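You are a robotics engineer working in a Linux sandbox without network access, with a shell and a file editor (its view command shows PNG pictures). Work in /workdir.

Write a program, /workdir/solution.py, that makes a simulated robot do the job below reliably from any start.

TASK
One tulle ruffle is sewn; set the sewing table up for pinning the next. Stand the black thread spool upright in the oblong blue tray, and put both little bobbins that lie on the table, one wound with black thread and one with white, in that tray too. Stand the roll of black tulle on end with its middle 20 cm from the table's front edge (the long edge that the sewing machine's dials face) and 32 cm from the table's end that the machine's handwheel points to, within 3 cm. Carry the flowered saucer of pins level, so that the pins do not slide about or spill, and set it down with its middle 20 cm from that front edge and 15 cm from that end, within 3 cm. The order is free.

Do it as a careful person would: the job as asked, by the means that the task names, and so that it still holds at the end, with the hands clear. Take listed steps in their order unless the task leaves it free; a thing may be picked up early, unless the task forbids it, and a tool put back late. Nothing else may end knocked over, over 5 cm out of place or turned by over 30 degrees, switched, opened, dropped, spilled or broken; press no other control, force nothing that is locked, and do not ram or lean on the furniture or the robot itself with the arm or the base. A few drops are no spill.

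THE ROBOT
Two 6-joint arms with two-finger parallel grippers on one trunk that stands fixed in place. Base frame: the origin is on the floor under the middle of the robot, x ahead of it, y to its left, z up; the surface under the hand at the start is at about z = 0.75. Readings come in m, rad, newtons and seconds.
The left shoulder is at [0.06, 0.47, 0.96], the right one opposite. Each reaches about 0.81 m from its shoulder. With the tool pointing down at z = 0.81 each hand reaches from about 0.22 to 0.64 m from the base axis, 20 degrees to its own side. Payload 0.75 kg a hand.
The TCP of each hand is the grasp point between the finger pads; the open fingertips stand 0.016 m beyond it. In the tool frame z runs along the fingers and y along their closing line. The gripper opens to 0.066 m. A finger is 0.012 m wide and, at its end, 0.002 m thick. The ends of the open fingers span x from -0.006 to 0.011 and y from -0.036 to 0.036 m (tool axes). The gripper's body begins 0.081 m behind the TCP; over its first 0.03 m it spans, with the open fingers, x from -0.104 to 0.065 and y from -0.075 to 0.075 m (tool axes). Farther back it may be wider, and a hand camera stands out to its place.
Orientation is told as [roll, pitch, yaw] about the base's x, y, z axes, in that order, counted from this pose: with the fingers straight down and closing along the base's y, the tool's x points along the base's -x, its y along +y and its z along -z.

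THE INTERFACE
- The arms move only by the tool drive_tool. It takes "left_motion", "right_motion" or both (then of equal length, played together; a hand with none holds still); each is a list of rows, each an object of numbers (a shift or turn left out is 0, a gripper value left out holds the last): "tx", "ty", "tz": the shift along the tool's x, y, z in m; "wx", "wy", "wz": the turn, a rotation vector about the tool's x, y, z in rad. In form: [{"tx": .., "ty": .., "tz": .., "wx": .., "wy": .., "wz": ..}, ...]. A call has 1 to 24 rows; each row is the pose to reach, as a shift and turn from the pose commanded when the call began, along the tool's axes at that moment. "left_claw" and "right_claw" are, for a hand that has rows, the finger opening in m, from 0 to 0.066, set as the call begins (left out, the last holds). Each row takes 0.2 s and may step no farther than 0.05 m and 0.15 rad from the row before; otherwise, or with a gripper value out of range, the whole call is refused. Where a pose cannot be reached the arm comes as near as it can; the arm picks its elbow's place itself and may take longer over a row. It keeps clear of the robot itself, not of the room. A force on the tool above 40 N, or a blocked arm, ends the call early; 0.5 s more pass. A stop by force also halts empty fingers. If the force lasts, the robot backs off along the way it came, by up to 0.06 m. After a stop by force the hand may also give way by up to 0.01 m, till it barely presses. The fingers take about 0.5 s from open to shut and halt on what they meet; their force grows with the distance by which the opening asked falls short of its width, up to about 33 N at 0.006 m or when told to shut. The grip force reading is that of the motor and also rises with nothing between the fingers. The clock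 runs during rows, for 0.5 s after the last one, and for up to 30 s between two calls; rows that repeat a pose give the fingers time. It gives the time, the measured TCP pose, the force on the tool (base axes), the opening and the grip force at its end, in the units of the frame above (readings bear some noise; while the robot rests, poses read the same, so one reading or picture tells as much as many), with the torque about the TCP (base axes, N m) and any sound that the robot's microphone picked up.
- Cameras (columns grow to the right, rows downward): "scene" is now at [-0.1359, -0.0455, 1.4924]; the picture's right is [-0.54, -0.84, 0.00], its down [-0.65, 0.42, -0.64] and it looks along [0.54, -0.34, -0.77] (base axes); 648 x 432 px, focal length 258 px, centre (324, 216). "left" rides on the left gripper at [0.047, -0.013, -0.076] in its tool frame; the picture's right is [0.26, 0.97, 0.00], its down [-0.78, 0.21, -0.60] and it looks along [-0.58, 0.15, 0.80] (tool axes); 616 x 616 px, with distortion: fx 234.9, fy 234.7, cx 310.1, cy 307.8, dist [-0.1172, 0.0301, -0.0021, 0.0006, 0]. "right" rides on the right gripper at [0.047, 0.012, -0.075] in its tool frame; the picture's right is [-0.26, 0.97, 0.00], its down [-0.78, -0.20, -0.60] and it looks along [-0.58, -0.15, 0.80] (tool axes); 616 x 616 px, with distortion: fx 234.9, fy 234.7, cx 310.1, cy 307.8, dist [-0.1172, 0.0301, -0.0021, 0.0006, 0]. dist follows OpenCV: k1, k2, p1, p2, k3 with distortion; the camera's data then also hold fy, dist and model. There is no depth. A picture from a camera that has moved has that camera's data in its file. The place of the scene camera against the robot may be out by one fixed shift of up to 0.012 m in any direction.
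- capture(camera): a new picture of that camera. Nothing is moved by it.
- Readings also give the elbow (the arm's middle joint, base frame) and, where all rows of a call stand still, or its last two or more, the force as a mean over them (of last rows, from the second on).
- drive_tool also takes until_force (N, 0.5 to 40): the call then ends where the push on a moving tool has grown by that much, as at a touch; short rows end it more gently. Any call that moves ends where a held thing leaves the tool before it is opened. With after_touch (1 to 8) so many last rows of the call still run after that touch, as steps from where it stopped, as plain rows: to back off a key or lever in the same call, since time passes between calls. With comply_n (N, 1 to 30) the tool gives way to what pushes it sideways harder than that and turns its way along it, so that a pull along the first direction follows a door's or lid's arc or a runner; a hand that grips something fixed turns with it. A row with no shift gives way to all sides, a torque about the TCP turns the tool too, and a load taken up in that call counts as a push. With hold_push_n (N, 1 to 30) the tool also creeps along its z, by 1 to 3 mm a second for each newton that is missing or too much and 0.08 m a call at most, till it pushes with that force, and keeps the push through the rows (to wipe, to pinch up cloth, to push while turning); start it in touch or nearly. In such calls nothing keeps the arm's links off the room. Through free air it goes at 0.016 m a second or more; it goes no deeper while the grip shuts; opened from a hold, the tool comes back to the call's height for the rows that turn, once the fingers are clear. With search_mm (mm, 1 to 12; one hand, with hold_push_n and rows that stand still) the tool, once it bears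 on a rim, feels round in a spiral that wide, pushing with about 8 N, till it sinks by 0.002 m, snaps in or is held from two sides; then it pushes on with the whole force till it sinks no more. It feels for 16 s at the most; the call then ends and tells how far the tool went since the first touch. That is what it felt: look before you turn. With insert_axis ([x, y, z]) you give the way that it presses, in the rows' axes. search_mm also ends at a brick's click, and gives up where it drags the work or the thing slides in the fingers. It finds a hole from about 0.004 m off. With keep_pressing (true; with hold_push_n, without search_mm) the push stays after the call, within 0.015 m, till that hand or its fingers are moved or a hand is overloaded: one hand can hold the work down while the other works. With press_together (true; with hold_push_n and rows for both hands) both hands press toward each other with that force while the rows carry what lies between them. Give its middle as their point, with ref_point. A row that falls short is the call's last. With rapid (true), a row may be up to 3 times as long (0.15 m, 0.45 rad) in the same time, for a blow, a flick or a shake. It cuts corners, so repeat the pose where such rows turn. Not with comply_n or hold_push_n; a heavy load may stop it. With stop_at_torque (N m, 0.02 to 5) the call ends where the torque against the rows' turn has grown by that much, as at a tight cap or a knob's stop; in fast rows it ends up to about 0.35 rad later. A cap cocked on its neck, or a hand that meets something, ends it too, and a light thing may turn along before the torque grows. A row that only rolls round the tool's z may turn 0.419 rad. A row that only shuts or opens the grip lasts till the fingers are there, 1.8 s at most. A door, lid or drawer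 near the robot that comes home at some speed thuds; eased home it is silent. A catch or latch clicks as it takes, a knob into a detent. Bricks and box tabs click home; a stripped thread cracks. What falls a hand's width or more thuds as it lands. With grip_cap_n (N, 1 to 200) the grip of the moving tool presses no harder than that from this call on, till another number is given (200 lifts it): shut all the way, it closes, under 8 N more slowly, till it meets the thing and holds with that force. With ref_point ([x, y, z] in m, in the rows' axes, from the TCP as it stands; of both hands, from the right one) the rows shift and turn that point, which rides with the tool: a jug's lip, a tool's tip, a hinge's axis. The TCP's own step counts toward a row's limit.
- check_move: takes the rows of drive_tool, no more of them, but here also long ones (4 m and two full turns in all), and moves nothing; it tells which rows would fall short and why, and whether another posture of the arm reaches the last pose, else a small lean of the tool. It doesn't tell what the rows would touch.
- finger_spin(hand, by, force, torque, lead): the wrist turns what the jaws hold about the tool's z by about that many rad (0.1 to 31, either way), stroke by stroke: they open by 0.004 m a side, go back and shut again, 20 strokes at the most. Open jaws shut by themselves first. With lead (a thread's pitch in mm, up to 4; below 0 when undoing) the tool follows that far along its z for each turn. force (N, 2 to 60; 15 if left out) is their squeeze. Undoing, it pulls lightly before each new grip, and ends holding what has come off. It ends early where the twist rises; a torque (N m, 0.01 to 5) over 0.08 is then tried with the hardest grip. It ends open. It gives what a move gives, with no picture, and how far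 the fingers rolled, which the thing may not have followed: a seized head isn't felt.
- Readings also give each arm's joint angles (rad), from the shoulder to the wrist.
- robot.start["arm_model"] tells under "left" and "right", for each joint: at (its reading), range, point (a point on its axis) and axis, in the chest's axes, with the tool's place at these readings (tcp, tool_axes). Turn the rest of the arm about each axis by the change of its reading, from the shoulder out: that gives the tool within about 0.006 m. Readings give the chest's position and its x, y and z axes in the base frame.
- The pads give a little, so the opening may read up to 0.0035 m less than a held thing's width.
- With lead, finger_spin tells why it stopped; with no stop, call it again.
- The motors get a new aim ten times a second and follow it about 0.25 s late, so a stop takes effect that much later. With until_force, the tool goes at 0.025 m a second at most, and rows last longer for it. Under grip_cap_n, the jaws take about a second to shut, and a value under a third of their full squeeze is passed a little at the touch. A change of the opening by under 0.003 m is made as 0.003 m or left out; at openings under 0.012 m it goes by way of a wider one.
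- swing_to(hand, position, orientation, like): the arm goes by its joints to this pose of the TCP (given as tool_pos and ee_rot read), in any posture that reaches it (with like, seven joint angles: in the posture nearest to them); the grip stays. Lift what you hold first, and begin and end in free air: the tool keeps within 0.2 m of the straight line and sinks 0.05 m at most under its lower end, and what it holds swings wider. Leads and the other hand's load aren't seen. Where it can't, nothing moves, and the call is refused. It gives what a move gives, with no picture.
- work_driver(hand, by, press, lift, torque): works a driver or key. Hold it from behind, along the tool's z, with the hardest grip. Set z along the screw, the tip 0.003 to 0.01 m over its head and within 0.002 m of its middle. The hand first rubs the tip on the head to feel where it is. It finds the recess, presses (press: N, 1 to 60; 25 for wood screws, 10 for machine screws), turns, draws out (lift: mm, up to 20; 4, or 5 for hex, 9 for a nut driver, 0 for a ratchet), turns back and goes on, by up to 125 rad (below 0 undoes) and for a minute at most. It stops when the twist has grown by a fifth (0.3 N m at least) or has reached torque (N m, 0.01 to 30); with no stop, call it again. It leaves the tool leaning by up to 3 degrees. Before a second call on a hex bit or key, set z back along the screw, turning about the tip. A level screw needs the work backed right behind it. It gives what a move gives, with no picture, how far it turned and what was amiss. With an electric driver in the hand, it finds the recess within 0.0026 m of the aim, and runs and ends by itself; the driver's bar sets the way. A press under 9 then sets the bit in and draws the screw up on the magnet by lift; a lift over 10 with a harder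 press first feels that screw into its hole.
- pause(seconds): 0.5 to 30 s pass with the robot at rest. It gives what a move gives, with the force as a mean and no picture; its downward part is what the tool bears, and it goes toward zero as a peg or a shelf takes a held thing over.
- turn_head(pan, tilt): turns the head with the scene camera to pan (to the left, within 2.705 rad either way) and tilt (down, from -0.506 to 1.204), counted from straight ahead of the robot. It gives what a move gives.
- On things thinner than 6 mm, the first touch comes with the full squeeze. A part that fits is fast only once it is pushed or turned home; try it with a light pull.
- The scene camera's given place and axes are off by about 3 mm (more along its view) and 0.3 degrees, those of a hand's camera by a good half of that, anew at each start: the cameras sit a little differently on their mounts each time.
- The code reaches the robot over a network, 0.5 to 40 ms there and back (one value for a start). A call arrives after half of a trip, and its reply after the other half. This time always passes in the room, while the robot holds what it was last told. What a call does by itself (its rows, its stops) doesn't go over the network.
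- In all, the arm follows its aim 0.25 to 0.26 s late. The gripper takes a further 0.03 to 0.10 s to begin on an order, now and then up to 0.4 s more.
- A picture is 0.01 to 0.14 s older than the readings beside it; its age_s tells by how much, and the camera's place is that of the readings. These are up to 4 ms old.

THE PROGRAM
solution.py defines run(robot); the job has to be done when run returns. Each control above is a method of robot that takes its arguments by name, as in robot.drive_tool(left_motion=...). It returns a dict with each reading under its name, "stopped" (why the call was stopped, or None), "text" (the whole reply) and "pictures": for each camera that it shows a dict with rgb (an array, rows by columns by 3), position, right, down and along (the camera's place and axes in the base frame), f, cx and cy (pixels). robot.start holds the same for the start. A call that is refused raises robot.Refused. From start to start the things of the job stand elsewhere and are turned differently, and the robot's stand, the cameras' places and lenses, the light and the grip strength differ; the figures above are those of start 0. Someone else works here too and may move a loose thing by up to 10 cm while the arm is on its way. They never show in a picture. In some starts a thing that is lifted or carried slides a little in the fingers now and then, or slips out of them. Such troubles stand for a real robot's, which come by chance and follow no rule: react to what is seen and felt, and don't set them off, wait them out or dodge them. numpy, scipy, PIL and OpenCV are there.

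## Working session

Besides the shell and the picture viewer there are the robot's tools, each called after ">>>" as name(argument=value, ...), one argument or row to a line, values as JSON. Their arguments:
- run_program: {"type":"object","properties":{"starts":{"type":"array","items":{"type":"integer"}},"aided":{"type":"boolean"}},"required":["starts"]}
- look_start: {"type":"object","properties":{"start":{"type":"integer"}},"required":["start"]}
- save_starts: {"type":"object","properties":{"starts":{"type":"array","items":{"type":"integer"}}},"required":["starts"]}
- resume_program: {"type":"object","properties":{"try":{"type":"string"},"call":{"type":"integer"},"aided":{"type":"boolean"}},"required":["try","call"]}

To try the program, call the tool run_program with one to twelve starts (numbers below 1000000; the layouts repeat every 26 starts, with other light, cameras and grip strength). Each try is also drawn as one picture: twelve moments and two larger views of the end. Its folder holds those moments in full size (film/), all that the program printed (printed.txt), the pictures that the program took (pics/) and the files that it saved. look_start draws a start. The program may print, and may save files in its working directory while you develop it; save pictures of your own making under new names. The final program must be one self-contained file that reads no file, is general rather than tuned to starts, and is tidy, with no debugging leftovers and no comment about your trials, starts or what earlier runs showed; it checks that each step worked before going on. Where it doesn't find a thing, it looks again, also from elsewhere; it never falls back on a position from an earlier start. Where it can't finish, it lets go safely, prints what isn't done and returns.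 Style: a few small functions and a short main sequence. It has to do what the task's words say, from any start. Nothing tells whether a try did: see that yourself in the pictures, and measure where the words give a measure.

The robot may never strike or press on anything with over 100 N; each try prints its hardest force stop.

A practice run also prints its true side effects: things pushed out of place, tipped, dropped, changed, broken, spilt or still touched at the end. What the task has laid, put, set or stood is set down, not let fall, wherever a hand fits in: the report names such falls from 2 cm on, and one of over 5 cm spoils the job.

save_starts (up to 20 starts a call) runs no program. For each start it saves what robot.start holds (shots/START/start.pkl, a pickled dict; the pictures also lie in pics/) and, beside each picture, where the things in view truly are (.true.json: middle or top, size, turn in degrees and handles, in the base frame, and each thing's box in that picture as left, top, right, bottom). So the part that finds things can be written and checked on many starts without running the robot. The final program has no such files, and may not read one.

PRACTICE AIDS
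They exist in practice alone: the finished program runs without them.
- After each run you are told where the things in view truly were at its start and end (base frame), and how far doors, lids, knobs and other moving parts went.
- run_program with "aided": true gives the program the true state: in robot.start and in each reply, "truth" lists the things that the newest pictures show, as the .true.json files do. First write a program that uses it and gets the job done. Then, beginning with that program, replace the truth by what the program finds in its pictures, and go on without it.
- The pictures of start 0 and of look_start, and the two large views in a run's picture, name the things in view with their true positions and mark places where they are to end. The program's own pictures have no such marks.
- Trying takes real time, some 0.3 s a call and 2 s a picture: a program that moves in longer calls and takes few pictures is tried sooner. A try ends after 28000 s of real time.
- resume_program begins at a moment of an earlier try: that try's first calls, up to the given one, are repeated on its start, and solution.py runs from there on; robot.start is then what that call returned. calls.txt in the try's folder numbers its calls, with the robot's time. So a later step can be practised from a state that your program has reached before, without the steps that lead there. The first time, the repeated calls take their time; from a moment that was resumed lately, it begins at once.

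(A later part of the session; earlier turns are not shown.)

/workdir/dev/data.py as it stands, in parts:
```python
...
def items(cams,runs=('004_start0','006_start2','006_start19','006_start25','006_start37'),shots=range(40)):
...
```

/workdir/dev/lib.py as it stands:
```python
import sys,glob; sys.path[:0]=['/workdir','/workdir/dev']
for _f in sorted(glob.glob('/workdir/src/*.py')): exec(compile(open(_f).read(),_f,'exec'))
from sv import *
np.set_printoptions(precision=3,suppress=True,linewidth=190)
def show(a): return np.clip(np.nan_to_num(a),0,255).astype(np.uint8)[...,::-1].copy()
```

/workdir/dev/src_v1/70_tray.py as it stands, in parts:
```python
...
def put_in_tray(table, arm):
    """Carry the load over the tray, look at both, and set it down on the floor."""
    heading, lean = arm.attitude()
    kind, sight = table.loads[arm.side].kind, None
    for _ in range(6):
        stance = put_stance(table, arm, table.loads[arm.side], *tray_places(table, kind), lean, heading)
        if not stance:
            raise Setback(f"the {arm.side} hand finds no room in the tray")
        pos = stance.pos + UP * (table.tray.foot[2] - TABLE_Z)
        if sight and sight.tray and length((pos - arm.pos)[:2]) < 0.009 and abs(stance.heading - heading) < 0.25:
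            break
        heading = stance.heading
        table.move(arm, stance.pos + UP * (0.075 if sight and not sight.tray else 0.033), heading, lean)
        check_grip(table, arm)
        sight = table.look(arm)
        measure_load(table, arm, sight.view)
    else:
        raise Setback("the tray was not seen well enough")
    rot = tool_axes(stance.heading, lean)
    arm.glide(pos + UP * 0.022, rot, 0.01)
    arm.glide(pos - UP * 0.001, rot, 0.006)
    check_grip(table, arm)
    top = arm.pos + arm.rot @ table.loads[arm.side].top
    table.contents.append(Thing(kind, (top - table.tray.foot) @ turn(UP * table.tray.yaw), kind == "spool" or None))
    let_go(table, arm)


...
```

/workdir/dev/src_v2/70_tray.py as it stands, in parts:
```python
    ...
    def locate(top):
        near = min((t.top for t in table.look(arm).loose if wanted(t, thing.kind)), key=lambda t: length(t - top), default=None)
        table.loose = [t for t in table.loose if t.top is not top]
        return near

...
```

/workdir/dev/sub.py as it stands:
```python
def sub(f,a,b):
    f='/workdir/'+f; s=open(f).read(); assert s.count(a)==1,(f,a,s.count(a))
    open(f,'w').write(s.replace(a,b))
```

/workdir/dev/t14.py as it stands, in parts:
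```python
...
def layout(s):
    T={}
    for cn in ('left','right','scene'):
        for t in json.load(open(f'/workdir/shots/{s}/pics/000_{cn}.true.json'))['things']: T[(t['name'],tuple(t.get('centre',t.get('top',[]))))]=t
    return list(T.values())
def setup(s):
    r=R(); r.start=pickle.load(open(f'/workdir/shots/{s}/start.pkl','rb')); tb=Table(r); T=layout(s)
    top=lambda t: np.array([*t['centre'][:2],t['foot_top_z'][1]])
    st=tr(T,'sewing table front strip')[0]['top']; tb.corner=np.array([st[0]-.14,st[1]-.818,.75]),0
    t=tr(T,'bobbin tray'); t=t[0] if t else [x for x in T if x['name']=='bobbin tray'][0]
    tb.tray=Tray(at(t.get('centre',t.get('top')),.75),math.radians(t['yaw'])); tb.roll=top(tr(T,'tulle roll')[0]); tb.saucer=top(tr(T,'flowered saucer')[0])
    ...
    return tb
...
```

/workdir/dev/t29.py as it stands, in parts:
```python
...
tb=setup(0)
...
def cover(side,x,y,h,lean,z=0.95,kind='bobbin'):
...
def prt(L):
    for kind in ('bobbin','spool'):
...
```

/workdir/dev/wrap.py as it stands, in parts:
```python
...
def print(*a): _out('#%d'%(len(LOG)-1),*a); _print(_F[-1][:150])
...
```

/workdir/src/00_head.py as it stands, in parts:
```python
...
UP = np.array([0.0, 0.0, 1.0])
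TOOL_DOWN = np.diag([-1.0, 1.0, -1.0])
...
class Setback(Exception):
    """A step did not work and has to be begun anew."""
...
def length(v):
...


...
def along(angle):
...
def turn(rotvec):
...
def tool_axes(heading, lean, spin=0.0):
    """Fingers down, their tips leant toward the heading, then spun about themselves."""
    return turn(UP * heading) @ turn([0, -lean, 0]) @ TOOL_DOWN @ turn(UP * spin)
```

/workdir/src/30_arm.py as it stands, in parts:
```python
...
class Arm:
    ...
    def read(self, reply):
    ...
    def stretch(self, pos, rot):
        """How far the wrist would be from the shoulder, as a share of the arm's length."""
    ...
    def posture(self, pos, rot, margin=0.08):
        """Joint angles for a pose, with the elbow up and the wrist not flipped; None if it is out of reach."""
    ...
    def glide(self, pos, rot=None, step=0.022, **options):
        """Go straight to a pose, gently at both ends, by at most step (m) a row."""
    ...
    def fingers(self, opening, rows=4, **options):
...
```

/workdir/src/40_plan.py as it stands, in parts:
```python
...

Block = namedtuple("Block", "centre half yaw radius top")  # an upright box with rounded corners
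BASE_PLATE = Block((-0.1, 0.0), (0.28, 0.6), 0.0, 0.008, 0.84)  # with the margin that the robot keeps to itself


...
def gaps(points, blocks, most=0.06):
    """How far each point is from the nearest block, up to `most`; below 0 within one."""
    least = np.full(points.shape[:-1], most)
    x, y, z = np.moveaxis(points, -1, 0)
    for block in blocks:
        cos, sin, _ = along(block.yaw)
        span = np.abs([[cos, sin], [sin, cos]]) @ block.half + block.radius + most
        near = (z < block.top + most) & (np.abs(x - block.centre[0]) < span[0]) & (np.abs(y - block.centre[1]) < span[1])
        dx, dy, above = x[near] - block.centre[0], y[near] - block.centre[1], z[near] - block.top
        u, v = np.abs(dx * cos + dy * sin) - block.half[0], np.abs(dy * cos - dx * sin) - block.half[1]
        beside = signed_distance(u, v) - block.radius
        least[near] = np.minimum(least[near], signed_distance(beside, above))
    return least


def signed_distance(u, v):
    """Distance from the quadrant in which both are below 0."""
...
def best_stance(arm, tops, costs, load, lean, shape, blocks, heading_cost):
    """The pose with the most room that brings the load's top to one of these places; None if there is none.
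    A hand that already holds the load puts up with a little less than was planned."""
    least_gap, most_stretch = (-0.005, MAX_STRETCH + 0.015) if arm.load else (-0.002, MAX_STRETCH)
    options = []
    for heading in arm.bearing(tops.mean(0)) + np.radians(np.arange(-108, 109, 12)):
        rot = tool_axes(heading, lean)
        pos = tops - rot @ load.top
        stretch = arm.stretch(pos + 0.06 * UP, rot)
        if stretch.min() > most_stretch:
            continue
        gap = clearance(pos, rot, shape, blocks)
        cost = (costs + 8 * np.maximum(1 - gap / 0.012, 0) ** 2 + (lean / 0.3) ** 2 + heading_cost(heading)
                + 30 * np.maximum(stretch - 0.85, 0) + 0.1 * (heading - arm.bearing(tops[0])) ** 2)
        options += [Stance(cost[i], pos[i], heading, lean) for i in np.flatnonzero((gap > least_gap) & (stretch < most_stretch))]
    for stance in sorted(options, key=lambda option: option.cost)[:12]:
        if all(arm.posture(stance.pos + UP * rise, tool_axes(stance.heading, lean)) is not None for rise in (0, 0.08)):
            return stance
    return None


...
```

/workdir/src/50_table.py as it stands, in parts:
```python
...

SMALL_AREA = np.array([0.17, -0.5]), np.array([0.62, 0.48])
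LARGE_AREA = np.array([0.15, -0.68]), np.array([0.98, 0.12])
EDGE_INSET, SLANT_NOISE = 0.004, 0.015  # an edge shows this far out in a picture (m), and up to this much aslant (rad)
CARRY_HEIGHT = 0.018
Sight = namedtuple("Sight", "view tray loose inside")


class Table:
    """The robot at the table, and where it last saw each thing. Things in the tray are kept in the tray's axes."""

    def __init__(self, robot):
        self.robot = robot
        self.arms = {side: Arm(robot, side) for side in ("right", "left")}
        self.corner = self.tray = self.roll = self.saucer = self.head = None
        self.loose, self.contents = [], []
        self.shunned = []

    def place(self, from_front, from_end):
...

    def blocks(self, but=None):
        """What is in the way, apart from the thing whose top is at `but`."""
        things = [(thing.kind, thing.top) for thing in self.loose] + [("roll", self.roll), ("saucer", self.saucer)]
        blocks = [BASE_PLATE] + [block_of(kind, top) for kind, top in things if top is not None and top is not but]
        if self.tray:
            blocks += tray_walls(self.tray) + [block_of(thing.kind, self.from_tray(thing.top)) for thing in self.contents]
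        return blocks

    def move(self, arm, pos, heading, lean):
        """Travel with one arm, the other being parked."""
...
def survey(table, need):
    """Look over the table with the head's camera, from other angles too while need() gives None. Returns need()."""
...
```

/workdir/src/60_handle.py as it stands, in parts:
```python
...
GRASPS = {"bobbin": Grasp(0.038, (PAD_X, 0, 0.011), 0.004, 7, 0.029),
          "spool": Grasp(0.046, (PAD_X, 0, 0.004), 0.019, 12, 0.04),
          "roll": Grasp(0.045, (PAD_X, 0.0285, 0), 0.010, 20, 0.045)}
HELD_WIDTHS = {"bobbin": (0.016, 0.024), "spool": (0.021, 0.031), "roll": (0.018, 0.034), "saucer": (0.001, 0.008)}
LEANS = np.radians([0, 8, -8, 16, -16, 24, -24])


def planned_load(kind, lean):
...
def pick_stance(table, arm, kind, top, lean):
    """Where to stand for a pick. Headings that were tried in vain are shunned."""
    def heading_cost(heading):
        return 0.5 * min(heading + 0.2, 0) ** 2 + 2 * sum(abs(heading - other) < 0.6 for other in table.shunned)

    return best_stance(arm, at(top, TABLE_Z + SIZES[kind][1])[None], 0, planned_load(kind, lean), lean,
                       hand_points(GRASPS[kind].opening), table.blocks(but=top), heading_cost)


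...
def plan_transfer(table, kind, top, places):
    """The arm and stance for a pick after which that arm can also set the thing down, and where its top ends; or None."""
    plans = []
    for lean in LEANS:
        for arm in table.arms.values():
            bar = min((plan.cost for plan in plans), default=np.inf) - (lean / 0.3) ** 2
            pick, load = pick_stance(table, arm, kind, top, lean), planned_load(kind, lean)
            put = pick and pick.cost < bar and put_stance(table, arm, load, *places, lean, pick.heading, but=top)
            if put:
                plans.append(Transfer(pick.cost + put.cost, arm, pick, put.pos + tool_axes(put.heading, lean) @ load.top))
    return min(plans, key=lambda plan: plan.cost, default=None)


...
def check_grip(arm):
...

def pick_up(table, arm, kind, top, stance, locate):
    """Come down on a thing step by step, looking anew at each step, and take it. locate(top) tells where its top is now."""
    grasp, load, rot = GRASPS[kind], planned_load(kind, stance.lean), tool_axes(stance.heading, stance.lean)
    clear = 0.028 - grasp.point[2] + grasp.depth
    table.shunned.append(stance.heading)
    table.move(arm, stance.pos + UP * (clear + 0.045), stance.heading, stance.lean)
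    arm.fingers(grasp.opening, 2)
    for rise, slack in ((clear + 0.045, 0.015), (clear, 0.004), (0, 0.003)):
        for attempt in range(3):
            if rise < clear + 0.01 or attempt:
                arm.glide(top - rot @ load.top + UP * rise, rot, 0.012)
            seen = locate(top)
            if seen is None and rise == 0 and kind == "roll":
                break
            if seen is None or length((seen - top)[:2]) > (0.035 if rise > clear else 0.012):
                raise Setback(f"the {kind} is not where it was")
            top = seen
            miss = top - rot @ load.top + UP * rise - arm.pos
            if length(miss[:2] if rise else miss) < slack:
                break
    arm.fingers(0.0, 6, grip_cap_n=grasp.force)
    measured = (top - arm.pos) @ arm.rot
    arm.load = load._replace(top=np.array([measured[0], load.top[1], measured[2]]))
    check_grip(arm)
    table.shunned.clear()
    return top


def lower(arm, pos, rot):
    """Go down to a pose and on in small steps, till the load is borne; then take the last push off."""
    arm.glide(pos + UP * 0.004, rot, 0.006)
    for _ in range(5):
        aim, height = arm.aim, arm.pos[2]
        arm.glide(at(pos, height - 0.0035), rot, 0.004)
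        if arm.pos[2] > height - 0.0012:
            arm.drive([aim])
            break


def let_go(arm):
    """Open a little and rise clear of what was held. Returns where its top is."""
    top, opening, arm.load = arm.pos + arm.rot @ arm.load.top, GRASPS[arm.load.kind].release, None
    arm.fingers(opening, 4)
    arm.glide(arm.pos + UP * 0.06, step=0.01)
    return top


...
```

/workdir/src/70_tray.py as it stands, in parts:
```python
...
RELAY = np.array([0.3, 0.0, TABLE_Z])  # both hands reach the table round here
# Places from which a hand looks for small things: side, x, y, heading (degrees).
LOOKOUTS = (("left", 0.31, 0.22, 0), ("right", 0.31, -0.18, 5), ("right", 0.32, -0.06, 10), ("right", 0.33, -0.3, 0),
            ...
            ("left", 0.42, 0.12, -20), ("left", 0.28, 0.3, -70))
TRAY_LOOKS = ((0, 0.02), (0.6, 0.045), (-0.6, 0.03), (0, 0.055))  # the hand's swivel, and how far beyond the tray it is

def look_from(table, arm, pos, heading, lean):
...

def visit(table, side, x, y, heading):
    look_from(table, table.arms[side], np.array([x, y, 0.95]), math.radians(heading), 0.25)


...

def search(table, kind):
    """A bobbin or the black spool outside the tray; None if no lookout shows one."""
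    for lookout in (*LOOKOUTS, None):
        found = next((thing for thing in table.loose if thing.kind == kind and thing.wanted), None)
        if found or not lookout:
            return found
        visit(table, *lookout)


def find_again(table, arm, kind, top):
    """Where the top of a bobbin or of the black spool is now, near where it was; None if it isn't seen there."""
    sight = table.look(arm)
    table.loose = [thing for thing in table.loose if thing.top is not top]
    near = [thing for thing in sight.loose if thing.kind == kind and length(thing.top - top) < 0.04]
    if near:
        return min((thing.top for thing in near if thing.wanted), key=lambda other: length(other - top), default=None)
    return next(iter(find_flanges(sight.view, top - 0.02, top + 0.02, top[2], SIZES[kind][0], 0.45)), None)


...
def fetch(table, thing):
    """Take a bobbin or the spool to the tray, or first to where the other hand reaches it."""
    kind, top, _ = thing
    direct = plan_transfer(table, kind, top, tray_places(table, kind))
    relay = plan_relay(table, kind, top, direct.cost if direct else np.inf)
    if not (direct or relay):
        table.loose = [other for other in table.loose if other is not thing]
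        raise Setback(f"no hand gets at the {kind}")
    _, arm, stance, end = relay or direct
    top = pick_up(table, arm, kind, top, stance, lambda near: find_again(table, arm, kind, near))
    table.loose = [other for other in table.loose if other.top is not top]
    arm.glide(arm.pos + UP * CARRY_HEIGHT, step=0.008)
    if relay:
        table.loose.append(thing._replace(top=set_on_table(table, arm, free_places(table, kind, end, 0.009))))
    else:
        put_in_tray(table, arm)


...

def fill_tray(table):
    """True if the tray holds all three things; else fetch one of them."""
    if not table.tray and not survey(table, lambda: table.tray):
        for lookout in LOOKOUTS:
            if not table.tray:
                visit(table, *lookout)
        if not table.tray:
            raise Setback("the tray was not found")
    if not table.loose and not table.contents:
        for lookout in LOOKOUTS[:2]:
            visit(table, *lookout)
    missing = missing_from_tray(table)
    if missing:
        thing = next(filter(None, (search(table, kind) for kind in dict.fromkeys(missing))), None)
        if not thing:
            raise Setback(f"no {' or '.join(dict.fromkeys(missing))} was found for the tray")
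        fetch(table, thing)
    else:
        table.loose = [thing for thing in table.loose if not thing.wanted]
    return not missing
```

```bash
cd /workdir; python3 - <<'E'
import sys; sys.path[:0]=['/workdir/dev']
from t14 import *
for s in (25,0,3):
    print(s)
    for t in layout(s):
        if t['name'] not in('wound bobbin',): print('  ',t['name'],t.get('centre',t.get('top')),t.get('size'),t.get('yaw'))
    if s==0: break
E
cat > dev/t32.py <<'E'
from t29 import *
L=(("left", 0.31, 0.22, 0, 8), ("left", 0.3, 0.06, 0, 0), ("right", 0.3, -0.16, 0, 0), ("right", 0.3, -0.06, 40, 0), ("right", 0.26, -0.12, 80, -15), ("right", 0.33, -0.3, 0, 0), ("right", 0.45, -0.2, 20, 15), ("left", 0.3, 0.12, -80, -15), ("left", 0.34, 0.18, -80, 15), ("left", 0.34, 0.18, -40, -15), ("left", 0.42, 0.24, 40, -15), ("left", 0.34,0.33,0,0))
L=[(*l[:4],math.radians(l[4])) for l in L]
for l in L:
    arm=tb.arms[l[0]]; pos=np.array([l[1],l[2],.95]); rot=tool_axes(math.radians(l[3]),l[4]); print(l,round(float(arm.stretch(pos,rot)),2),arm.posture(pos,rot,0.15) is not None)
c=sum(cover(*l)[0].astype(int) for l in L[:3])
for i in range(len(c)-1,-1,-1): print('%.2f'%(0.16+0.02*i),''.join(str(min(k,9)) if k else '.' for k in c[i,::-1]))
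prt(L)
E
python3 dev/t32.py
```

```text
25
   thread spool [0.226, 0.082, 0.777] [0.027, 0.027, 0.055] -45.0
   bobbin tray [0.34, 0.04, 0.752] [0.062, 0.102] -22.0
   tulle roll [0.49, -0.326, 0.83] [0.086, 0.084, 0.16] 131.0
   sewing table front strip [0.26, 0.298, 0.75] [1.56, 0.25] -90.0
   flowered saucer [0.671, -0.364, 0.764] [0.148, 0.148, 0.028] 126.0
   bobbin tray [0.34, 0.04, 0.758] [0.07, 0.11, 0.016] -22.0
   gathered tulle ruffle [0.543, -0.029, 0.78] None None
   thread spool [0.31, 0.248, 0.777] [0.027, 0.027, 0.055] -90.0
   speed slider [0.78, 0.005, 0.959] None None
   reverse lever [0.776, 0.061, 0.976] None None
   stitch length dial [0.773, -0.131, 0.971] None None
   stitch pattern dial [0.772, -0.134, 0.873] None None
0
   thread spool [0.33, 0.141, 0.777] [0.027, 0.027, 0.055] -8.0
   bobbin tray [0.439, -0.02, 0.752] [0.062, 0.102] 34.0
   tulle roll [0.615, -0.394, 0.83] [0.086, 0.084, 0.16] -14.0
   sewing table front strip [0.36, 0.248, 0.75] [1.56, 0.25] -90.0
   flowered saucer [0.759, -0.386, 0.764] [0.148, 0.148, 0.028] -89.0
   bobbin tray [0.439, -0.02, 0.758] [0.07, 0.11, 0.016] 34.0
   thread spool [0.41, 0.198, 0.777] [0.027, 0.027, 0.055] -90.0
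   gathered tulle ruffle [0.643, -0.08, 0.78] None None
('left', 0.31, 0.22, 0, 0.13962634015954636) 0.63 True
('left', 0.3, 0.06, 0, 0.0) 0.84 True
('right', 0.3, -0.16, 0, 0.0) 0.72 True
('right', 0.3, -0.06, 40, 0.0) 0.84 True
('right', 0.26, -0.12, 80, -0.2617993877991494) 0.81 True
('right', 0.33, -0.3, 0, 0.0) 0.61 True
('right', 0.45, -0.2, 20, 0.2617993877991494) 0.76 True
('left', 0.3, 0.12, -80, -0.2617993877991494) 0.84 True
('left', 0.34, 0.18, -80, 0.2617993877991494) 0.67 True
('left', 0.34, 0.18, -40, -0.2617993877991494) 0.81 True
('left', 0.42, 0.24, 40, -0.2617993877991494) 0.79 True
('left', 0.34, 0.33, 0, 0.0) 0.6 True
0.54 .......11111111111111....11111111.........
0.52 ....1111111211111111......111111111.......
0.50 ...11111111211111111......1111111111......
0.48 ....1111111211111111......111111111.......
0.46 ....1111111211111111......111111111.......
0.44 ....1111111111111111......11111111........
0.42 .....111111111111111......11111111........
0.40 .....1111111.1111111111...1111111.........
0.38 .....1111111.1111222111...1111111.........
0.36 111111111111123333221111..1122221.........
0.34 11112221111111333333221.112222221......111
0.32 111222222222223333333332222222221111111111
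0.30 111222222222222333333322222222211111111111
0.28 111222222222222333333222222222211111111111
0.26 111222222222222233322222222222111111111111
0.24 111222222222222112222222222221111111111111
0.22 111222222221111111122222222111111111111111
0.20 111222221111111111111111111111111111111111
0.18 .11..11111111111111........11111111111111.
0.16 ..........................................
bobbin    y from +0.40 (left) to -0.42
0.54 2222334333333333333442...12223333222222222
0.52 32234453333533333444332...2223333442222222
0.50 333445543335334344443321..2223334544322222
0.48 344345544345345444564422222223344553332221
0.46 444445444445355445664333222223444554333221
0.44 44444544445544566765533322322444454443331.
0.42 23444444455544466777443322333444454443331.
0.40 2333454445553456888666533234344444444432..
0.38 2233354555565567689767644444344433333222..
0.36 3344445666666898886656654344555433333222..
0.34 333455666666678887676664555565554333322222
0.32 333566667777888886667786666665554444333222
0.30 334566667777877865556656666665544444332222
0.28 344566666777877755556556666665544443332222
0.26 444556666777877544444444455555444433322222
0.24 444556666666775434444444444454443333322222
0.22 344555555565543443333333344333223333222222
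0.20 332444554445654444333222222322222222222222
0.18 1221123444465554443222211..222222221111221
0.16 ..........................................
spool    y from +0.40 (left) to -0.42
0.54 112222.111221111221........11111...11111..
0.52 2222221222222112222........11111122222211.
0.50 2222223222222123333311....112331122222222.
0.48 23223444333432333334211...1223333322222221
0.46 33333444333433333443222111222334333222221.
0.44 2234344333332333454223321112233342333222..
0.42 222343333343243554323332211223333233332...
0.40 122334333343234435533333211223333243331...
0.38 12233333334223545454433422132333223222....
0.36 12223323323343554555433332132333223222....
0.34 332232454344334766644333332445422221121.11
0.32 332234555434445445544434453455442221112211
0.30 322334554434553324444544453332443322212211
0.28 333333544434452223422333323232243322112211
0.26 443334545433344221222333211222242222112221
0.24 3343344444543342...22223211.11.32221122221
0.22 2332234444553332222112221..1...22221222211
0.20 ..222223444444442222211.......222211111211
0.18 ..........................................
0.16 ..........................................
```

```bash
cd /workdir; cat build.sh; ls dev; cat > dev/t33.py <<'E'
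from t14 import *
tb=setup(0)
print(tb.arms['right'].limits)
for lean in(-24,-32,-40,-48):
  for y in np.arange(-0.3,0.21,0.05):
    o=''
    for side,arm in tb.arms.items():
        ok=[]
        for h in range(-60,61,20):
            rot=tool_axes(math.radians(h),math.radians(lean)); pos=np.array([0.19,y,0.765])
            q=arm.posture(pos,rot); ok.append('%4.2f'%arm.stretch(pos,rot) if q is not None else '  - ')
        o+=' '+side[0]+' '+' '.join(ok)
    print(lean,'%5.2f'%y,o)
E
python3 dev/t33.py
```

```text
#!/bin/bash
# build.sh final | dev | <experiment file>
cd /workdir
case $1 in
 final) cat src/*.py > solution.py;;
 dev) cat src/*.py dev/wrap.py dev/hooks.py > solution.py;;
 *) cat src/*.py $1 dev/wrap.py dev/hooks.py > solution.py;;
esac
python3 -c "import solution"
a1.py
a2.py
a3.py
a4.py
a5.py
a6.py
a7.py
a8.py
a9.py
base.py
data.py
e1.py
e2.py
e3.py
e4.py
e5.py
e6.py
e7.py
e8.py
e9.py
f1.py
f2.py
f3.py
fric.pkl
geo.py
hooks.py
kin.py
lib.py
map.py
mv.py
pnp.py
pv.py
rd.py
res.py
sl.py
src_v1
src_v2
sub.py
sv.py
t1.pkl
t1.py
t10.py
t11.py
t12.py
t13.py
t14.py
t15.py
t16.py
t17.py
t18.py
t19.py
t2.py
t20.py
t21.py
t22.py
t23.py
t24.py
t25.py
t26.py
t27.py
t28.py
t29.py
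t3.py
t30.py
t31.py
t32.py
t4.py
t5.py
t6.py
t7.py
t8.py
t9.py
vis.py
wrap.py
x1.py
[[-3.054  3.054]
 [-1.815  1.222]
 [ 0.035  3.107]
 [-3.054  3.054]
 [-1.833  2.199]
 [-3.054  3.054]]
-24 -0.30  r 0.33 0.37 0.41 0.45 0.47 0.49 0.49 l   -    -    -    -    -    -    - 
-24 -0.25  r 0.38 0.42 0.47 0.50 0.53 0.55 0.56 l   -    -    -    -    -    -    - 
-24 -0.20  r 0.43 0.48 0.53 0.57 0.60 0.62 0.63 l   -    -    -    -    -    -    - 
-24 -0.15  r 0.50 0.54 0.59 0.63 0.67 0.69 0.70 l   -    -    -    -    -    -  0.95
-24 -0.10  r 0.57 0.61 0.66 0.70 0.74 0.77 0.78 l   -    -    -    -  0.96 0.91 0.87
-24 -0.05  r 0.64 0.69 0.73 0.78 0.81 0.84 0.86 l   -    -  0.97 0.93 0.88 0.83 0.79
-24 -0.00  r 0.72 0.76 0.81 0.85 0.89 0.92 0.94 l 0.94 0.92 0.89 0.85 0.81 0.76 0.72
-24  0.05  r 0.79 0.83 0.88 0.93 0.97   -    -  l 0.86 0.84 0.81 0.78 0.73 0.69 0.64
-24  0.10  r 0.87 0.91 0.96   -    -    -    -  l 0.78 0.77 0.74 0.70 0.66 0.61 0.57
-24  0.15  r 0.95   -    -    -    -    -    -  l 0.70 0.69 0.67 0.63 0.59 0.54 0.50
-24  0.20  r   -    -    -    -    -    -    -  l 0.63 0.62 0.60 0.57 0.53 0.48 0.43
-32 -0.30  r 0.33 0.39 0.44 0.48 0.51 0.53 0.53 l   -    -    -    -    -    -    - 
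-32 -0.25  r 0.37 0.43 0.49 0.53 0.57 0.59 0.60 l   -    -    -    -    -    -    - 
-32 -0.20  r 0.42 0.48 0.54 0.59 0.63 0.66 0.67 l   -    -    -    -    -    -    - 
-32 -0.15  r 0.48 0.54 0.60 0.66 0.70 0.73 0.74 l   -    -    -    -    -    -  0.92
-32 -0.10  r 0.55 0.61 0.67 0.73 0.77 0.80 0.82 l   -    -    -    -  0.96 0.90 0.85
-32 -0.05  r 0.62 0.68 0.74 0.80 0.84 0.88 0.90 l   -    -    -  0.94 0.88 0.82 0.77
-32 -0.00  r 0.69 0.75 0.81 0.87 0.92 0.95   -  l   -  0.95 0.92 0.87 0.81 0.75 0.69
-32  0.05  r 0.77 0.82 0.88 0.94   -    -    -  l 0.90 0.88 0.84 0.80 0.74 0.68 0.62
-32  0.10  r 0.85 0.90 0.96   -    -    -    -  l 0.82 0.80 0.77 0.73 0.67 0.61 0.55
-32  0.15  r 0.92   -    -    -    -    -    -  l 0.74 0.73 0.70 0.66 0.60 0.54 0.48
-32  0.20  r   -    -    -    -    -    -    -  l 0.67 0.66 0.63 0.59 0.54 0.48 0.42
-40 -0.30  r 0.34 0.41 0.47 0.52 0.55 0.57 0.57 l   -    -    -    -    -    -    - 
-40 -0.25  r 0.37 0.45 0.51 0.56 0.60 0.63 0.64 l   -    -    -    -    -    -    - 
-40 -0.20  r 0.42 0.49 0.56 0.62 0.67 0.70 0.71 l   -    -    -    -    -    -    - 
-40 -0.15  r 0.48 0.55 0.62 0.68 0.73 0.77 0.78 l   -    -    -    -    -    -  0.90
-40 -0.10  r 0.54 0.61 0.68 0.75 0.80 0.84 0.86 l   -    -    -    -    -  0.89 0.83
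-40 -0.05  r 0.61 0.68 0.75 0.82 0.87 0.91 0.94 l   -    -    -    -  0.89 0.82 0.75
-40 -0.00  r 0.68 0.75 0.82 0.89 0.95   -    -  l   -    -  0.95 0.89 0.82 0.75 0.68
-40  0.05  r 0.75 0.82 0.89   -    -    -    -  l 0.94 0.91 0.87 0.82 0.75 0.68 0.61
-40  0.10  r 0.83 0.89   -    -    -    -    -  l 0.86 0.84 0.80 0.75 0.68 0.61 0.54
-40  0.15  r 0.90   -    -    -    -    -    -  l 0.78 0.77 0.73 0.68 0.62 0.55 0.48
-40  0.20  r   -    -    -    -    -    -    -  l 0.71 0.70 0.67 0.62 0.56 0.49 0.42
-48 -0.30  r 0.36 0.43 0.50 0.55 0.58 0.60 0.61 l   -    -    -    -    -    -    - 
-48 -0.25  r 0.38 0.46 0.53 0.59 0.64 0.67 0.67 l   -    -    -    -    -    -    - 
-48 -0.20  r 0.42 0.51 0.58 0.65 0.70 0.73 0.75 l   -    -    -    -    -    -    - 
-48 -0.15  r 0.47 0.56 0.64 0.71 0.76 0.80 0.82 l   -    -    -    -    -    -  0.88
-48 -0.10  r 0.53 0.61 0.70 0.77 0.83 0.87 0.89 l   -    -    -    -    -  0.89 0.81
-48 -0.05  r 0.60 0.68 0.76 0.84 0.90   -    -  l   -    -    -    -  0.90 0.81 0.74
-48 -0.00  r 0.66 0.74 0.83 0.91   -    -    -  l   -    -    -  0.91 0.83 0.74 0.66
-48  0.05  r 0.74 0.81 0.90   -    -    -    -  l   -    -  0.90 0.84 0.76 0.68 0.60
-48  0.10  r 0.81 0.89   -    -    -    -    -  l 0.90 0.87 0.83 0.77 0.70 0.61 0.53
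-48  0.15  r 0.88   -    -    -    -    -    -  l 0.82 0.80 0.76 0.71 0.64 0.56 0.47
-48  0.20  r   -    -    -    -    -    -    -  l 0.75 0.73 0.70 0.65 0.58 0.51 0.42
```

```bash
cd /workdir; cp -r src dev/src_v3; cat dev/sub.py; python3 - <<'E'
import sys; sys.path[:0]=['/workdir/dev']
from sub import sub
sub('40_plan.py','''Block = namedtuple("Block", "centre half yaw radius top")  # an upright box with rounded corners
BASE_PLATE = Block((-0.1, 0.0), (0.28, 0.6), 0.0, 0.008, 0.84)  # with the margin that the robot keeps to itself
''','''Block = namedtuple("Block", "centre half yaw radius top bottom", defaults=[0.0])  # an upright box with rounded corners
BASE_PLATE = Block((-0.1, 0.0), (0.28, 0.6), 0.0, 0.008, 0.84)  # with the margin that the robot keeps to itself
OVERHANG = BASE_PLATE._replace(bottom=0.772)  # fingertips that come in aslant fit under its edge
''')
sub('40_plan.py','''        dx, dy, above = x[near] - block.centre[0], y[near] - block.centre[1], z[near] - block.top
''','''        dx, dy = x[near] - block.centre[0], y[near] - block.centre[1]
''')
sub('40_plan.py','''signed_distance(beside, above))''','''signed_distance(beside, np.maximum(z[near] - block.top, block.bottom - z[near])))''')
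sub('40_plan.py','''        stretch = arm.stretch(pos + 0.06 * UP, rot)
''','''        stretch = np.maximum(arm.stretch(pos + 0.06 * UP, rot), arm.stretch(pos + 0.06 * backward(rot), rot))
''')
sub('40_plan.py','''        if all(arm.posture(stance.pos + UP * rise, tool_axes(stance.heading, lean)) is not None for rise in (0, 0.08)):
''','''        rot = tool_axes(stance.heading, lean)
        if all(arm.posture(stance.pos + backward(rot) * rise, rot) is not None for rise in (0, 0.08)):
''')
sub('00_head.py','''    return turn(UP * heading) @ turn([0, -lean, 0]) @ TOOL_DOWN @ turn(UP * spin)
''','''    return turn(UP * heading) @ turn([0, -lean, 0]) @ TOOL_DOWN @ turn(UP * spin)


def backward(rot):
    """The shift back along the fingers that raises the tool by 1."""
    return rot[:, 2] / rot[2, 2]
''')
sub('50_table.py','''    def blocks(self, but=None):''','''    def blocks(self, but=None, plate=BASE_PLATE):''')
sub('50_table.py','''blocks = [BASE_PLATE] + [''','''blocks = [plate] + [''')
sub('50_table.py','''        self.shunned = []
''','''        self.shunned, self.lookouts = [], itertools.cycle(LOOKOUTS)
''')
sub('50_table.py','''CARRY_HEIGHT = 0.018
''','''CARRY_HEIGHT = 0.018
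# Poses from which a hand looks for small things: side, x, y, heading and lean (degrees). The first three give an overview.
LOOKOUTS = (("left", 0.31, 0.22, 0, 8), ("left", 0.3, 0.06, 0, 0), ("right", 0.3, -0.16, 0, 0), ("right", 0.3, -0.06, 40, 0),
            ("right", 0.26, -0.12, 80, -15), ("right", 0.45, -0.2, 20, 15), ("right", 0.33, -0.3, 0, 0),
            ("left", 0.3, 0.12, -80, -15), ("left", 0.34, 0.18, -80, 15), ("left", 0.34, 0.18, -40, -15),
            ("left", 0.42, 0.24, 40, -15), ("left", 0.34, 0.33, 0, 0))
''')
sub('50_table.py','''SMALL_AREA = np.array([0.17, -0.5])''','''SMALL_AREA = np.array([0.15, -0.5])''')
s=open('/workdir/src/70_tray.py').read()
a=s.index('# Places from which a hand looks'); b=s.index('TRAY_LOOKS =')
open('/workdir/src/70_tray.py','w').write(s[:a]+s[b:])
sub('70_tray.py','''def visit(table, side, x, y, heading):
    look_from(table, table.arms[side], np.array([x, y, 0.95]), math.radians(heading), 0.25)
''','''def look_out(table, need, most=len(LOOKOUTS)):
    """Go from one lookout to the next while need() gives None. Returns need()."""
    for _ in range(most):
        if need() is None:
            side, x, y, *attitude = next(table.lookouts)
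            look_from(table, table.arms[side], np.array([x, y, 0.95]), *np.radians(attitude))
    return need()
''')
s=open('/workdir/src/70_tray.py').read()
a=s.index('def search('); b=s.index('def find_again')
open('/workdir/src/70_tray.py','w').write(s[:a]+s[b:])
sub('70_tray.py','''    if not table.tray and not survey(table, lambda: table.tray):
        for lookout in LOOKOUTS:
            if not table.tray:
                visit(table, *lookout)
        if not table.tray:
            raise Setback("the tray was not found")
    if not table.loose and not table.contents:
        for lookout in LOOKOUTS[:2]:
            visit(table, *lookout)
''','''    if not table.loose and not table.contents:
        look_out(table, lambda: None, 3)
    if not (table.tray or survey(table, lambda: table.tray) or look_out(table, lambda: table.tray)):
        raise Setback("the tray was not found")
''')
sub('70_tray.py','''        thing = next(filter(None, (search(table, kind) for kind in dict.fromkeys(missing))), None)
        if not thing:
            raise Setback(f"no {' or '.join(dict.fromkeys(missing))} was found for the tray")
''','''        thing = look_out(table, lambda: first_loose(table, missing[:1])) or first_loose(table, missing)
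        if not thing:
            raise Setback(f"no {missing[0]} was found for the tray")
''')
sub('70_tray.py','''def fill_tray(table):''','''def first_loose(table, kinds):
    return next((thing for thing in table.loose if thing.kind in kinds and thing.wanted), None)


def fill_tray(table):''')
sub('70_tray.py','''    arm.glide(arm.pos + UP * CARRY_HEIGHT, step=0.008)
''','''    arm.glide(arm.pos + backward(arm.rot) * CARRY_HEIGHT, step=0.008)
''')
sub('60_handle.py','''LEANS = np.radians([0, 8, -8, 16, -16, 24, -24])
''','''LEANS, STEEP_LEANS = np.radians([0, 8, -8, 16, -16, 24, -24]), np.radians([-32, -40])
''')
sub('60_handle.py','''    for lean in LEANS:
''','''    for lean in LEANS if kind == "roll" else np.r_[LEANS, STEEP_LEANS]:
''')
sub('60_handle.py','''table.blocks(but=top), heading_cost)''','''table.blocks(top, OVERHANG), heading_cost)''')
s=open('/workdir/src/60_handle.py').read()
a=s.index('def pick_up('); b=s.index('def lower(')
new='''def come_down(arm, load, top, rot, stops, locate):
    """Come down on a thing along the fingers, looking anew at each stop. Returns where its top is."""
    for rise, slack, most in stops:
        for attempt in range(3):
            if rise < stops[0][0] or attempt:
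                arm.glide(top - rot @ load.top + backward(rot) * rise, rot, 0.012)
            seen = locate(top)
            moved = np.inf if seen is None else length((seen - top)[:2])
            if load.kind == "roll" and rise == 0 and moved > 0.03:  # the finger in its core hides it
                break
            if moved > most:
                raise Setback(f"the {load.kind} is not where it was")
            top = seen
            miss = top - rot @ load.top - arm.pos
            if length(miss - backward(rot) * miss[2] if rise else miss) < slack:
                break
    return top


def pick_up(table, arm, kind, top, stance, locate):
    """Take a thing; locate(top) tells where its top is now. If it is gone, back off and look from a little farther."""
    grasp, load, rot = GRASPS[kind], planned_load(kind, stance.lean), tool_axes(stance.heading, stance.lean)
    clear = 0.028 - grasp.point[2] + grasp.depth
    stops = ((clear + 0.045, 0.015, 0.035), (clear, 0.004, 0.012), (0, 0.003, 0.012))  # height, slack, most it may have moved
    above = stance.pos + backward(rot) * stops[0][0]
    table.shunned.append(stance.heading)
    table.move(arm, above, stance.heading, stance.lean)
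    arm.fingers(grasp.opening, 2)
    try:
        top = come_down(arm, load, top, rot, stops, locate)
    except Setback:
        arm.glide(arm.pos + backward(rot) * (above[2] - arm.pos[2]), step=0.012)
        arm.glide(arm.pos + 0.03 * (UP + along(stance.heading)), opening=0.066)
        locate(top)
        raise
    arm.fingers(0.0, 6, grip_cap_n=grasp.force)
    measured = (top - arm.pos) @ arm.rot
    arm.load = load._replace(top=np.array([measured[0], load.top[1], measured[2]]))
    check_grip(arm)
    table.shunned.clear()
    return top


'''
open('/workdir/src/60_handle.py','w').write(s[:a]+new+s[b:])
sub('60_handle.py','''    arm.glide(arm.pos + UP * 0.06, step=0.01)
''','''    arm.glide(arm.pos + backward(arm.rot) * 0.06, step=0.01)
''')
E
grep -n "visit\|search(" src/*.py dev/hooks.py; ./build.sh dev; (python3 dev/t14.py 0 > /tmp/o0 & python3 dev/t14.py 1 > /tmp/o1; wait); sort -n /tmp/o0 /tmp/o1 | cut -c1-220
```

```text
def sub(f,a,b):
    f='/workdir/'+f; s=open(f).read(); assert s.count(a)==1,(f,a,s.count(a))
    open(f,'w').write(s.replace(a,b))
src/70_tray.py:20:def visit(table, side, x, y, heading):
src/70_tray.py:74:def search(table, kind):
src/70_tray.py:80:        visit(table, *lookout)
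src/70_tray.py:140:                visit(table, *lookout)
src/70_tray.py:145:            visit(table, *lookout)
src/70_tray.py:148:        thing = next(filter(None, (search(table, kind) for kind in dict.fromkeys(missing))), None)
0 r h31 l16 c6.6 [ 12 -21] | l h-129 l16 c8.8 [ 0 30] | l h-14 l24 c9.3 [-9  0] | ROLL r h-16 l16 c3.0 | [38. 75.] 9s
1 l h-21 l0 c2.0 [ 0 30] | l h-37 l8 c4.1 [  0 -30] | l h-12 l0 c2.4 [-9  0] | ROLL r h-17 l8 c2.5 | [45. 75.] 4s
2 r h-4 l-8 c4.6 [ 0 30] | r h53 l8 c4.4 [  0 -30] | l h-21 l8 c3.1 [9 0] | ROLL r h-18 l8 c1.3 | [45. 75.] 6s
3 l h-5 l-8 c2.9 [  0 -30] | l h-46 l16 c6.2 [ 0 30] | l h-12 l0 c2.3 [-9  0] | ROLL r h-18 l8 c2.0 | [52. 75.] 6s
4 r h36 l8 c2.6 [  0 -30] | l h-42 l8 c3.0 [ 0 30] | l h-12 l0 c2.4 [-9  0] | ROLL r h-6 l16 c3.7 | [45. 75.] 5s
5 l h-28 l-8 c2.7 [  0 -30] | l h-16 l0 c2.2 [ 0 30] | l h-9 l0 c2.4 [-9  0] | ROLL r h-22 l8 c1.6 | [45. 75.] 4s
6 r h35 l8 c4.5 [  0 -30] | l h-119 l24 c13.9 RELAY r h3 l-8 c1.0 [300 -40] > l h-52 l16 c7.4 [ 0 30] | l h-10 l16 c5.9 [-9  0] | ROLL r h-27 l8 c0.9 | [45. 75.] 7s
7 l h-80 l0 c3.1 [  0 -30] | l h12 l-8 c7.2 [ 0 30] | l h-10 l0 c2.4 [-9  0] | ROLL r h6 l8 c0.5 | [45. 75.] 7s
8 r h45 l16 c4.6 [  0 -30] | l h-1 l0 c3.4 [ 0 30] | l h-14 l8 c3.0 [-9  0] | ROLL r h-4 l8 c0.5 | [45. 75.] 3s
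9 l h-36 l8 c3.9 [  0 -30] | l h34 l-24 c10.5 [ 9 18] | l h-20 l0 c4.1 [-12  -3] | ROLL r h24 l0 c0.0 | [45. 75.] 9s
10 l h-117 l16 c7.6 [  0 -30] | r h47 l8 c6.8 [-3 30] | l h-21 l0 c2.3 [9 0] | ROLL r h-25 l8 c1.2 | [45. 75.] 8s
11 l h-50 l16 c6.3 [  0 -30] | l h-14 l-8 c2.6 [ 0 30] | l h-13 l0 c2.4 [-9  0] | ROLL r h-20 l8 c1.3 | [45. 75.] 5s
12 r h48 l8 c7.5 [  3 -30] | l h-32 l8 c4.3 [ 0 30] | l h-17 l0 c2.2 [-9  0] | ROLL r h-23 l8 c0.9 | [45. 75.] 6s
13 r h49 l16 c8.1 RELAY r h49 l0 c0.3 [300 -40] > l h-40 l8 c4.2 [  0 -30] | l h5 l-8 c3.4 [ 0 30] | l h-18 l0 c2.3 [-9  0] | ROLL r h-19 l8 c1.8 | [45. 75.] 7s
14 r h51 l8 c3.4 [  0 -30] | r h50 l16 c7.8 [ 0 30] | l h-21 l0 c2.3 [-9  0] | ROLL r h-22 l8 c1.2 | [45. 75.] 6s
15 r h46 l8 c5.7 [12 21] | r h52 l8 c7.1 [ 12 -24] | l h-15 l0 c3.3 [-9  0] | ROLL r h-13 l8 c0.5 | [45. 75.] 6s
16 l h-6 l-8 c4.2 [  0 -30] | l h-38 l8 c2.9 [ 0 30] | l h-21 l0 c2.4 [-9  0] | ROLL r h8 l8 c0.5 | [52. 75.] 5s
17 l h-39 l8 c3.6 [  0 -30] | l h-48 l24 c10.6 RELAY r h51 l0 c0.3 [300 -40] > l h-40 l8 c6.1 [12 21] | l h-18 l0 c3.5 [-9  0] | ROLL r h-22 l8 c1.0 | [52. 75.] 9s
18 l h-4 l-8 c4.1 [  0 -30] | l h1 l-8 c5.2 [ 0 30] | l h0 l0 c2.5 [-9  0] | ROLL r h26 l0 c0.0 | [45. 75.] 4s
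19 r h50 l8 c4.4 [ 12 -21] | r h115 l16 c6.1 [ 9 21] | l h-24 l0 c4.4 [-12  -3] | ROLL r h-17 l8 c1.8 | [45. 75.] 9s
20 l h-37 l8 c3.9 [  0 -30] | l h-45 l16 c7.0 [ 9 21] | l h-7 l0 c4.1 [-12   0] | ROLL r h-20 l8 c1.9 | [45. 75.] 7s
21 l h-64 l8 c3.5 [ 0 30] | r h109 l8 c6.5 [ 12 -24] | l h-19 l0 c2.3 [-9  0] | ROLL r h-16 l8 c1.5 | [52. 75.] 8s
22 l h-53 l24 c9.3 RELAY r h48 l16 c1.9 [300   0] > l h-26 l8 c3.0 [  0 -30] | l h-14 l-8 c2.9 [ 0 30] | l h-16 l0 c2.4 [-9  0] | ROLL r h-23 l8 c2.4 | [52. 75.] 7s
23 r h43 l16 c6.2 [ 0 30] | l h-58 l16 c6.7 [  0 -30] | l h-12 l8 c2.9 [9 0] | ROLL r h-10 l0 c0.1 | [45. 75.] 8s
24 r h47 l0 c2.5 [ 0 30] | r h117 l16 c5.1 [  0 -30] | l h-21 l0 c2.5 [9 0] | ROLL r h-17 l8 c1.0 | [45. 75.] 5s
25 r h1 l-8 c9.0 [  6 -21] | l h-6 l-8 c0.9 [-3 18] | ROLL r h18 l0 c0.0 | [45. 75.] 5sTraceback (most recent call last):
  File "<stdin>", line 3, in <module>
  File "/workdir/dev/sub.py", line 2, in sub
    f='/workdir/'+f; s=open(f).read(); assert s.count(a)==1,(f,a,s.count(a))
                       ~~~~^^^
FileNotFoundError: [Errno 2] No such file or directory: '/workdir/40_plan.py'
```

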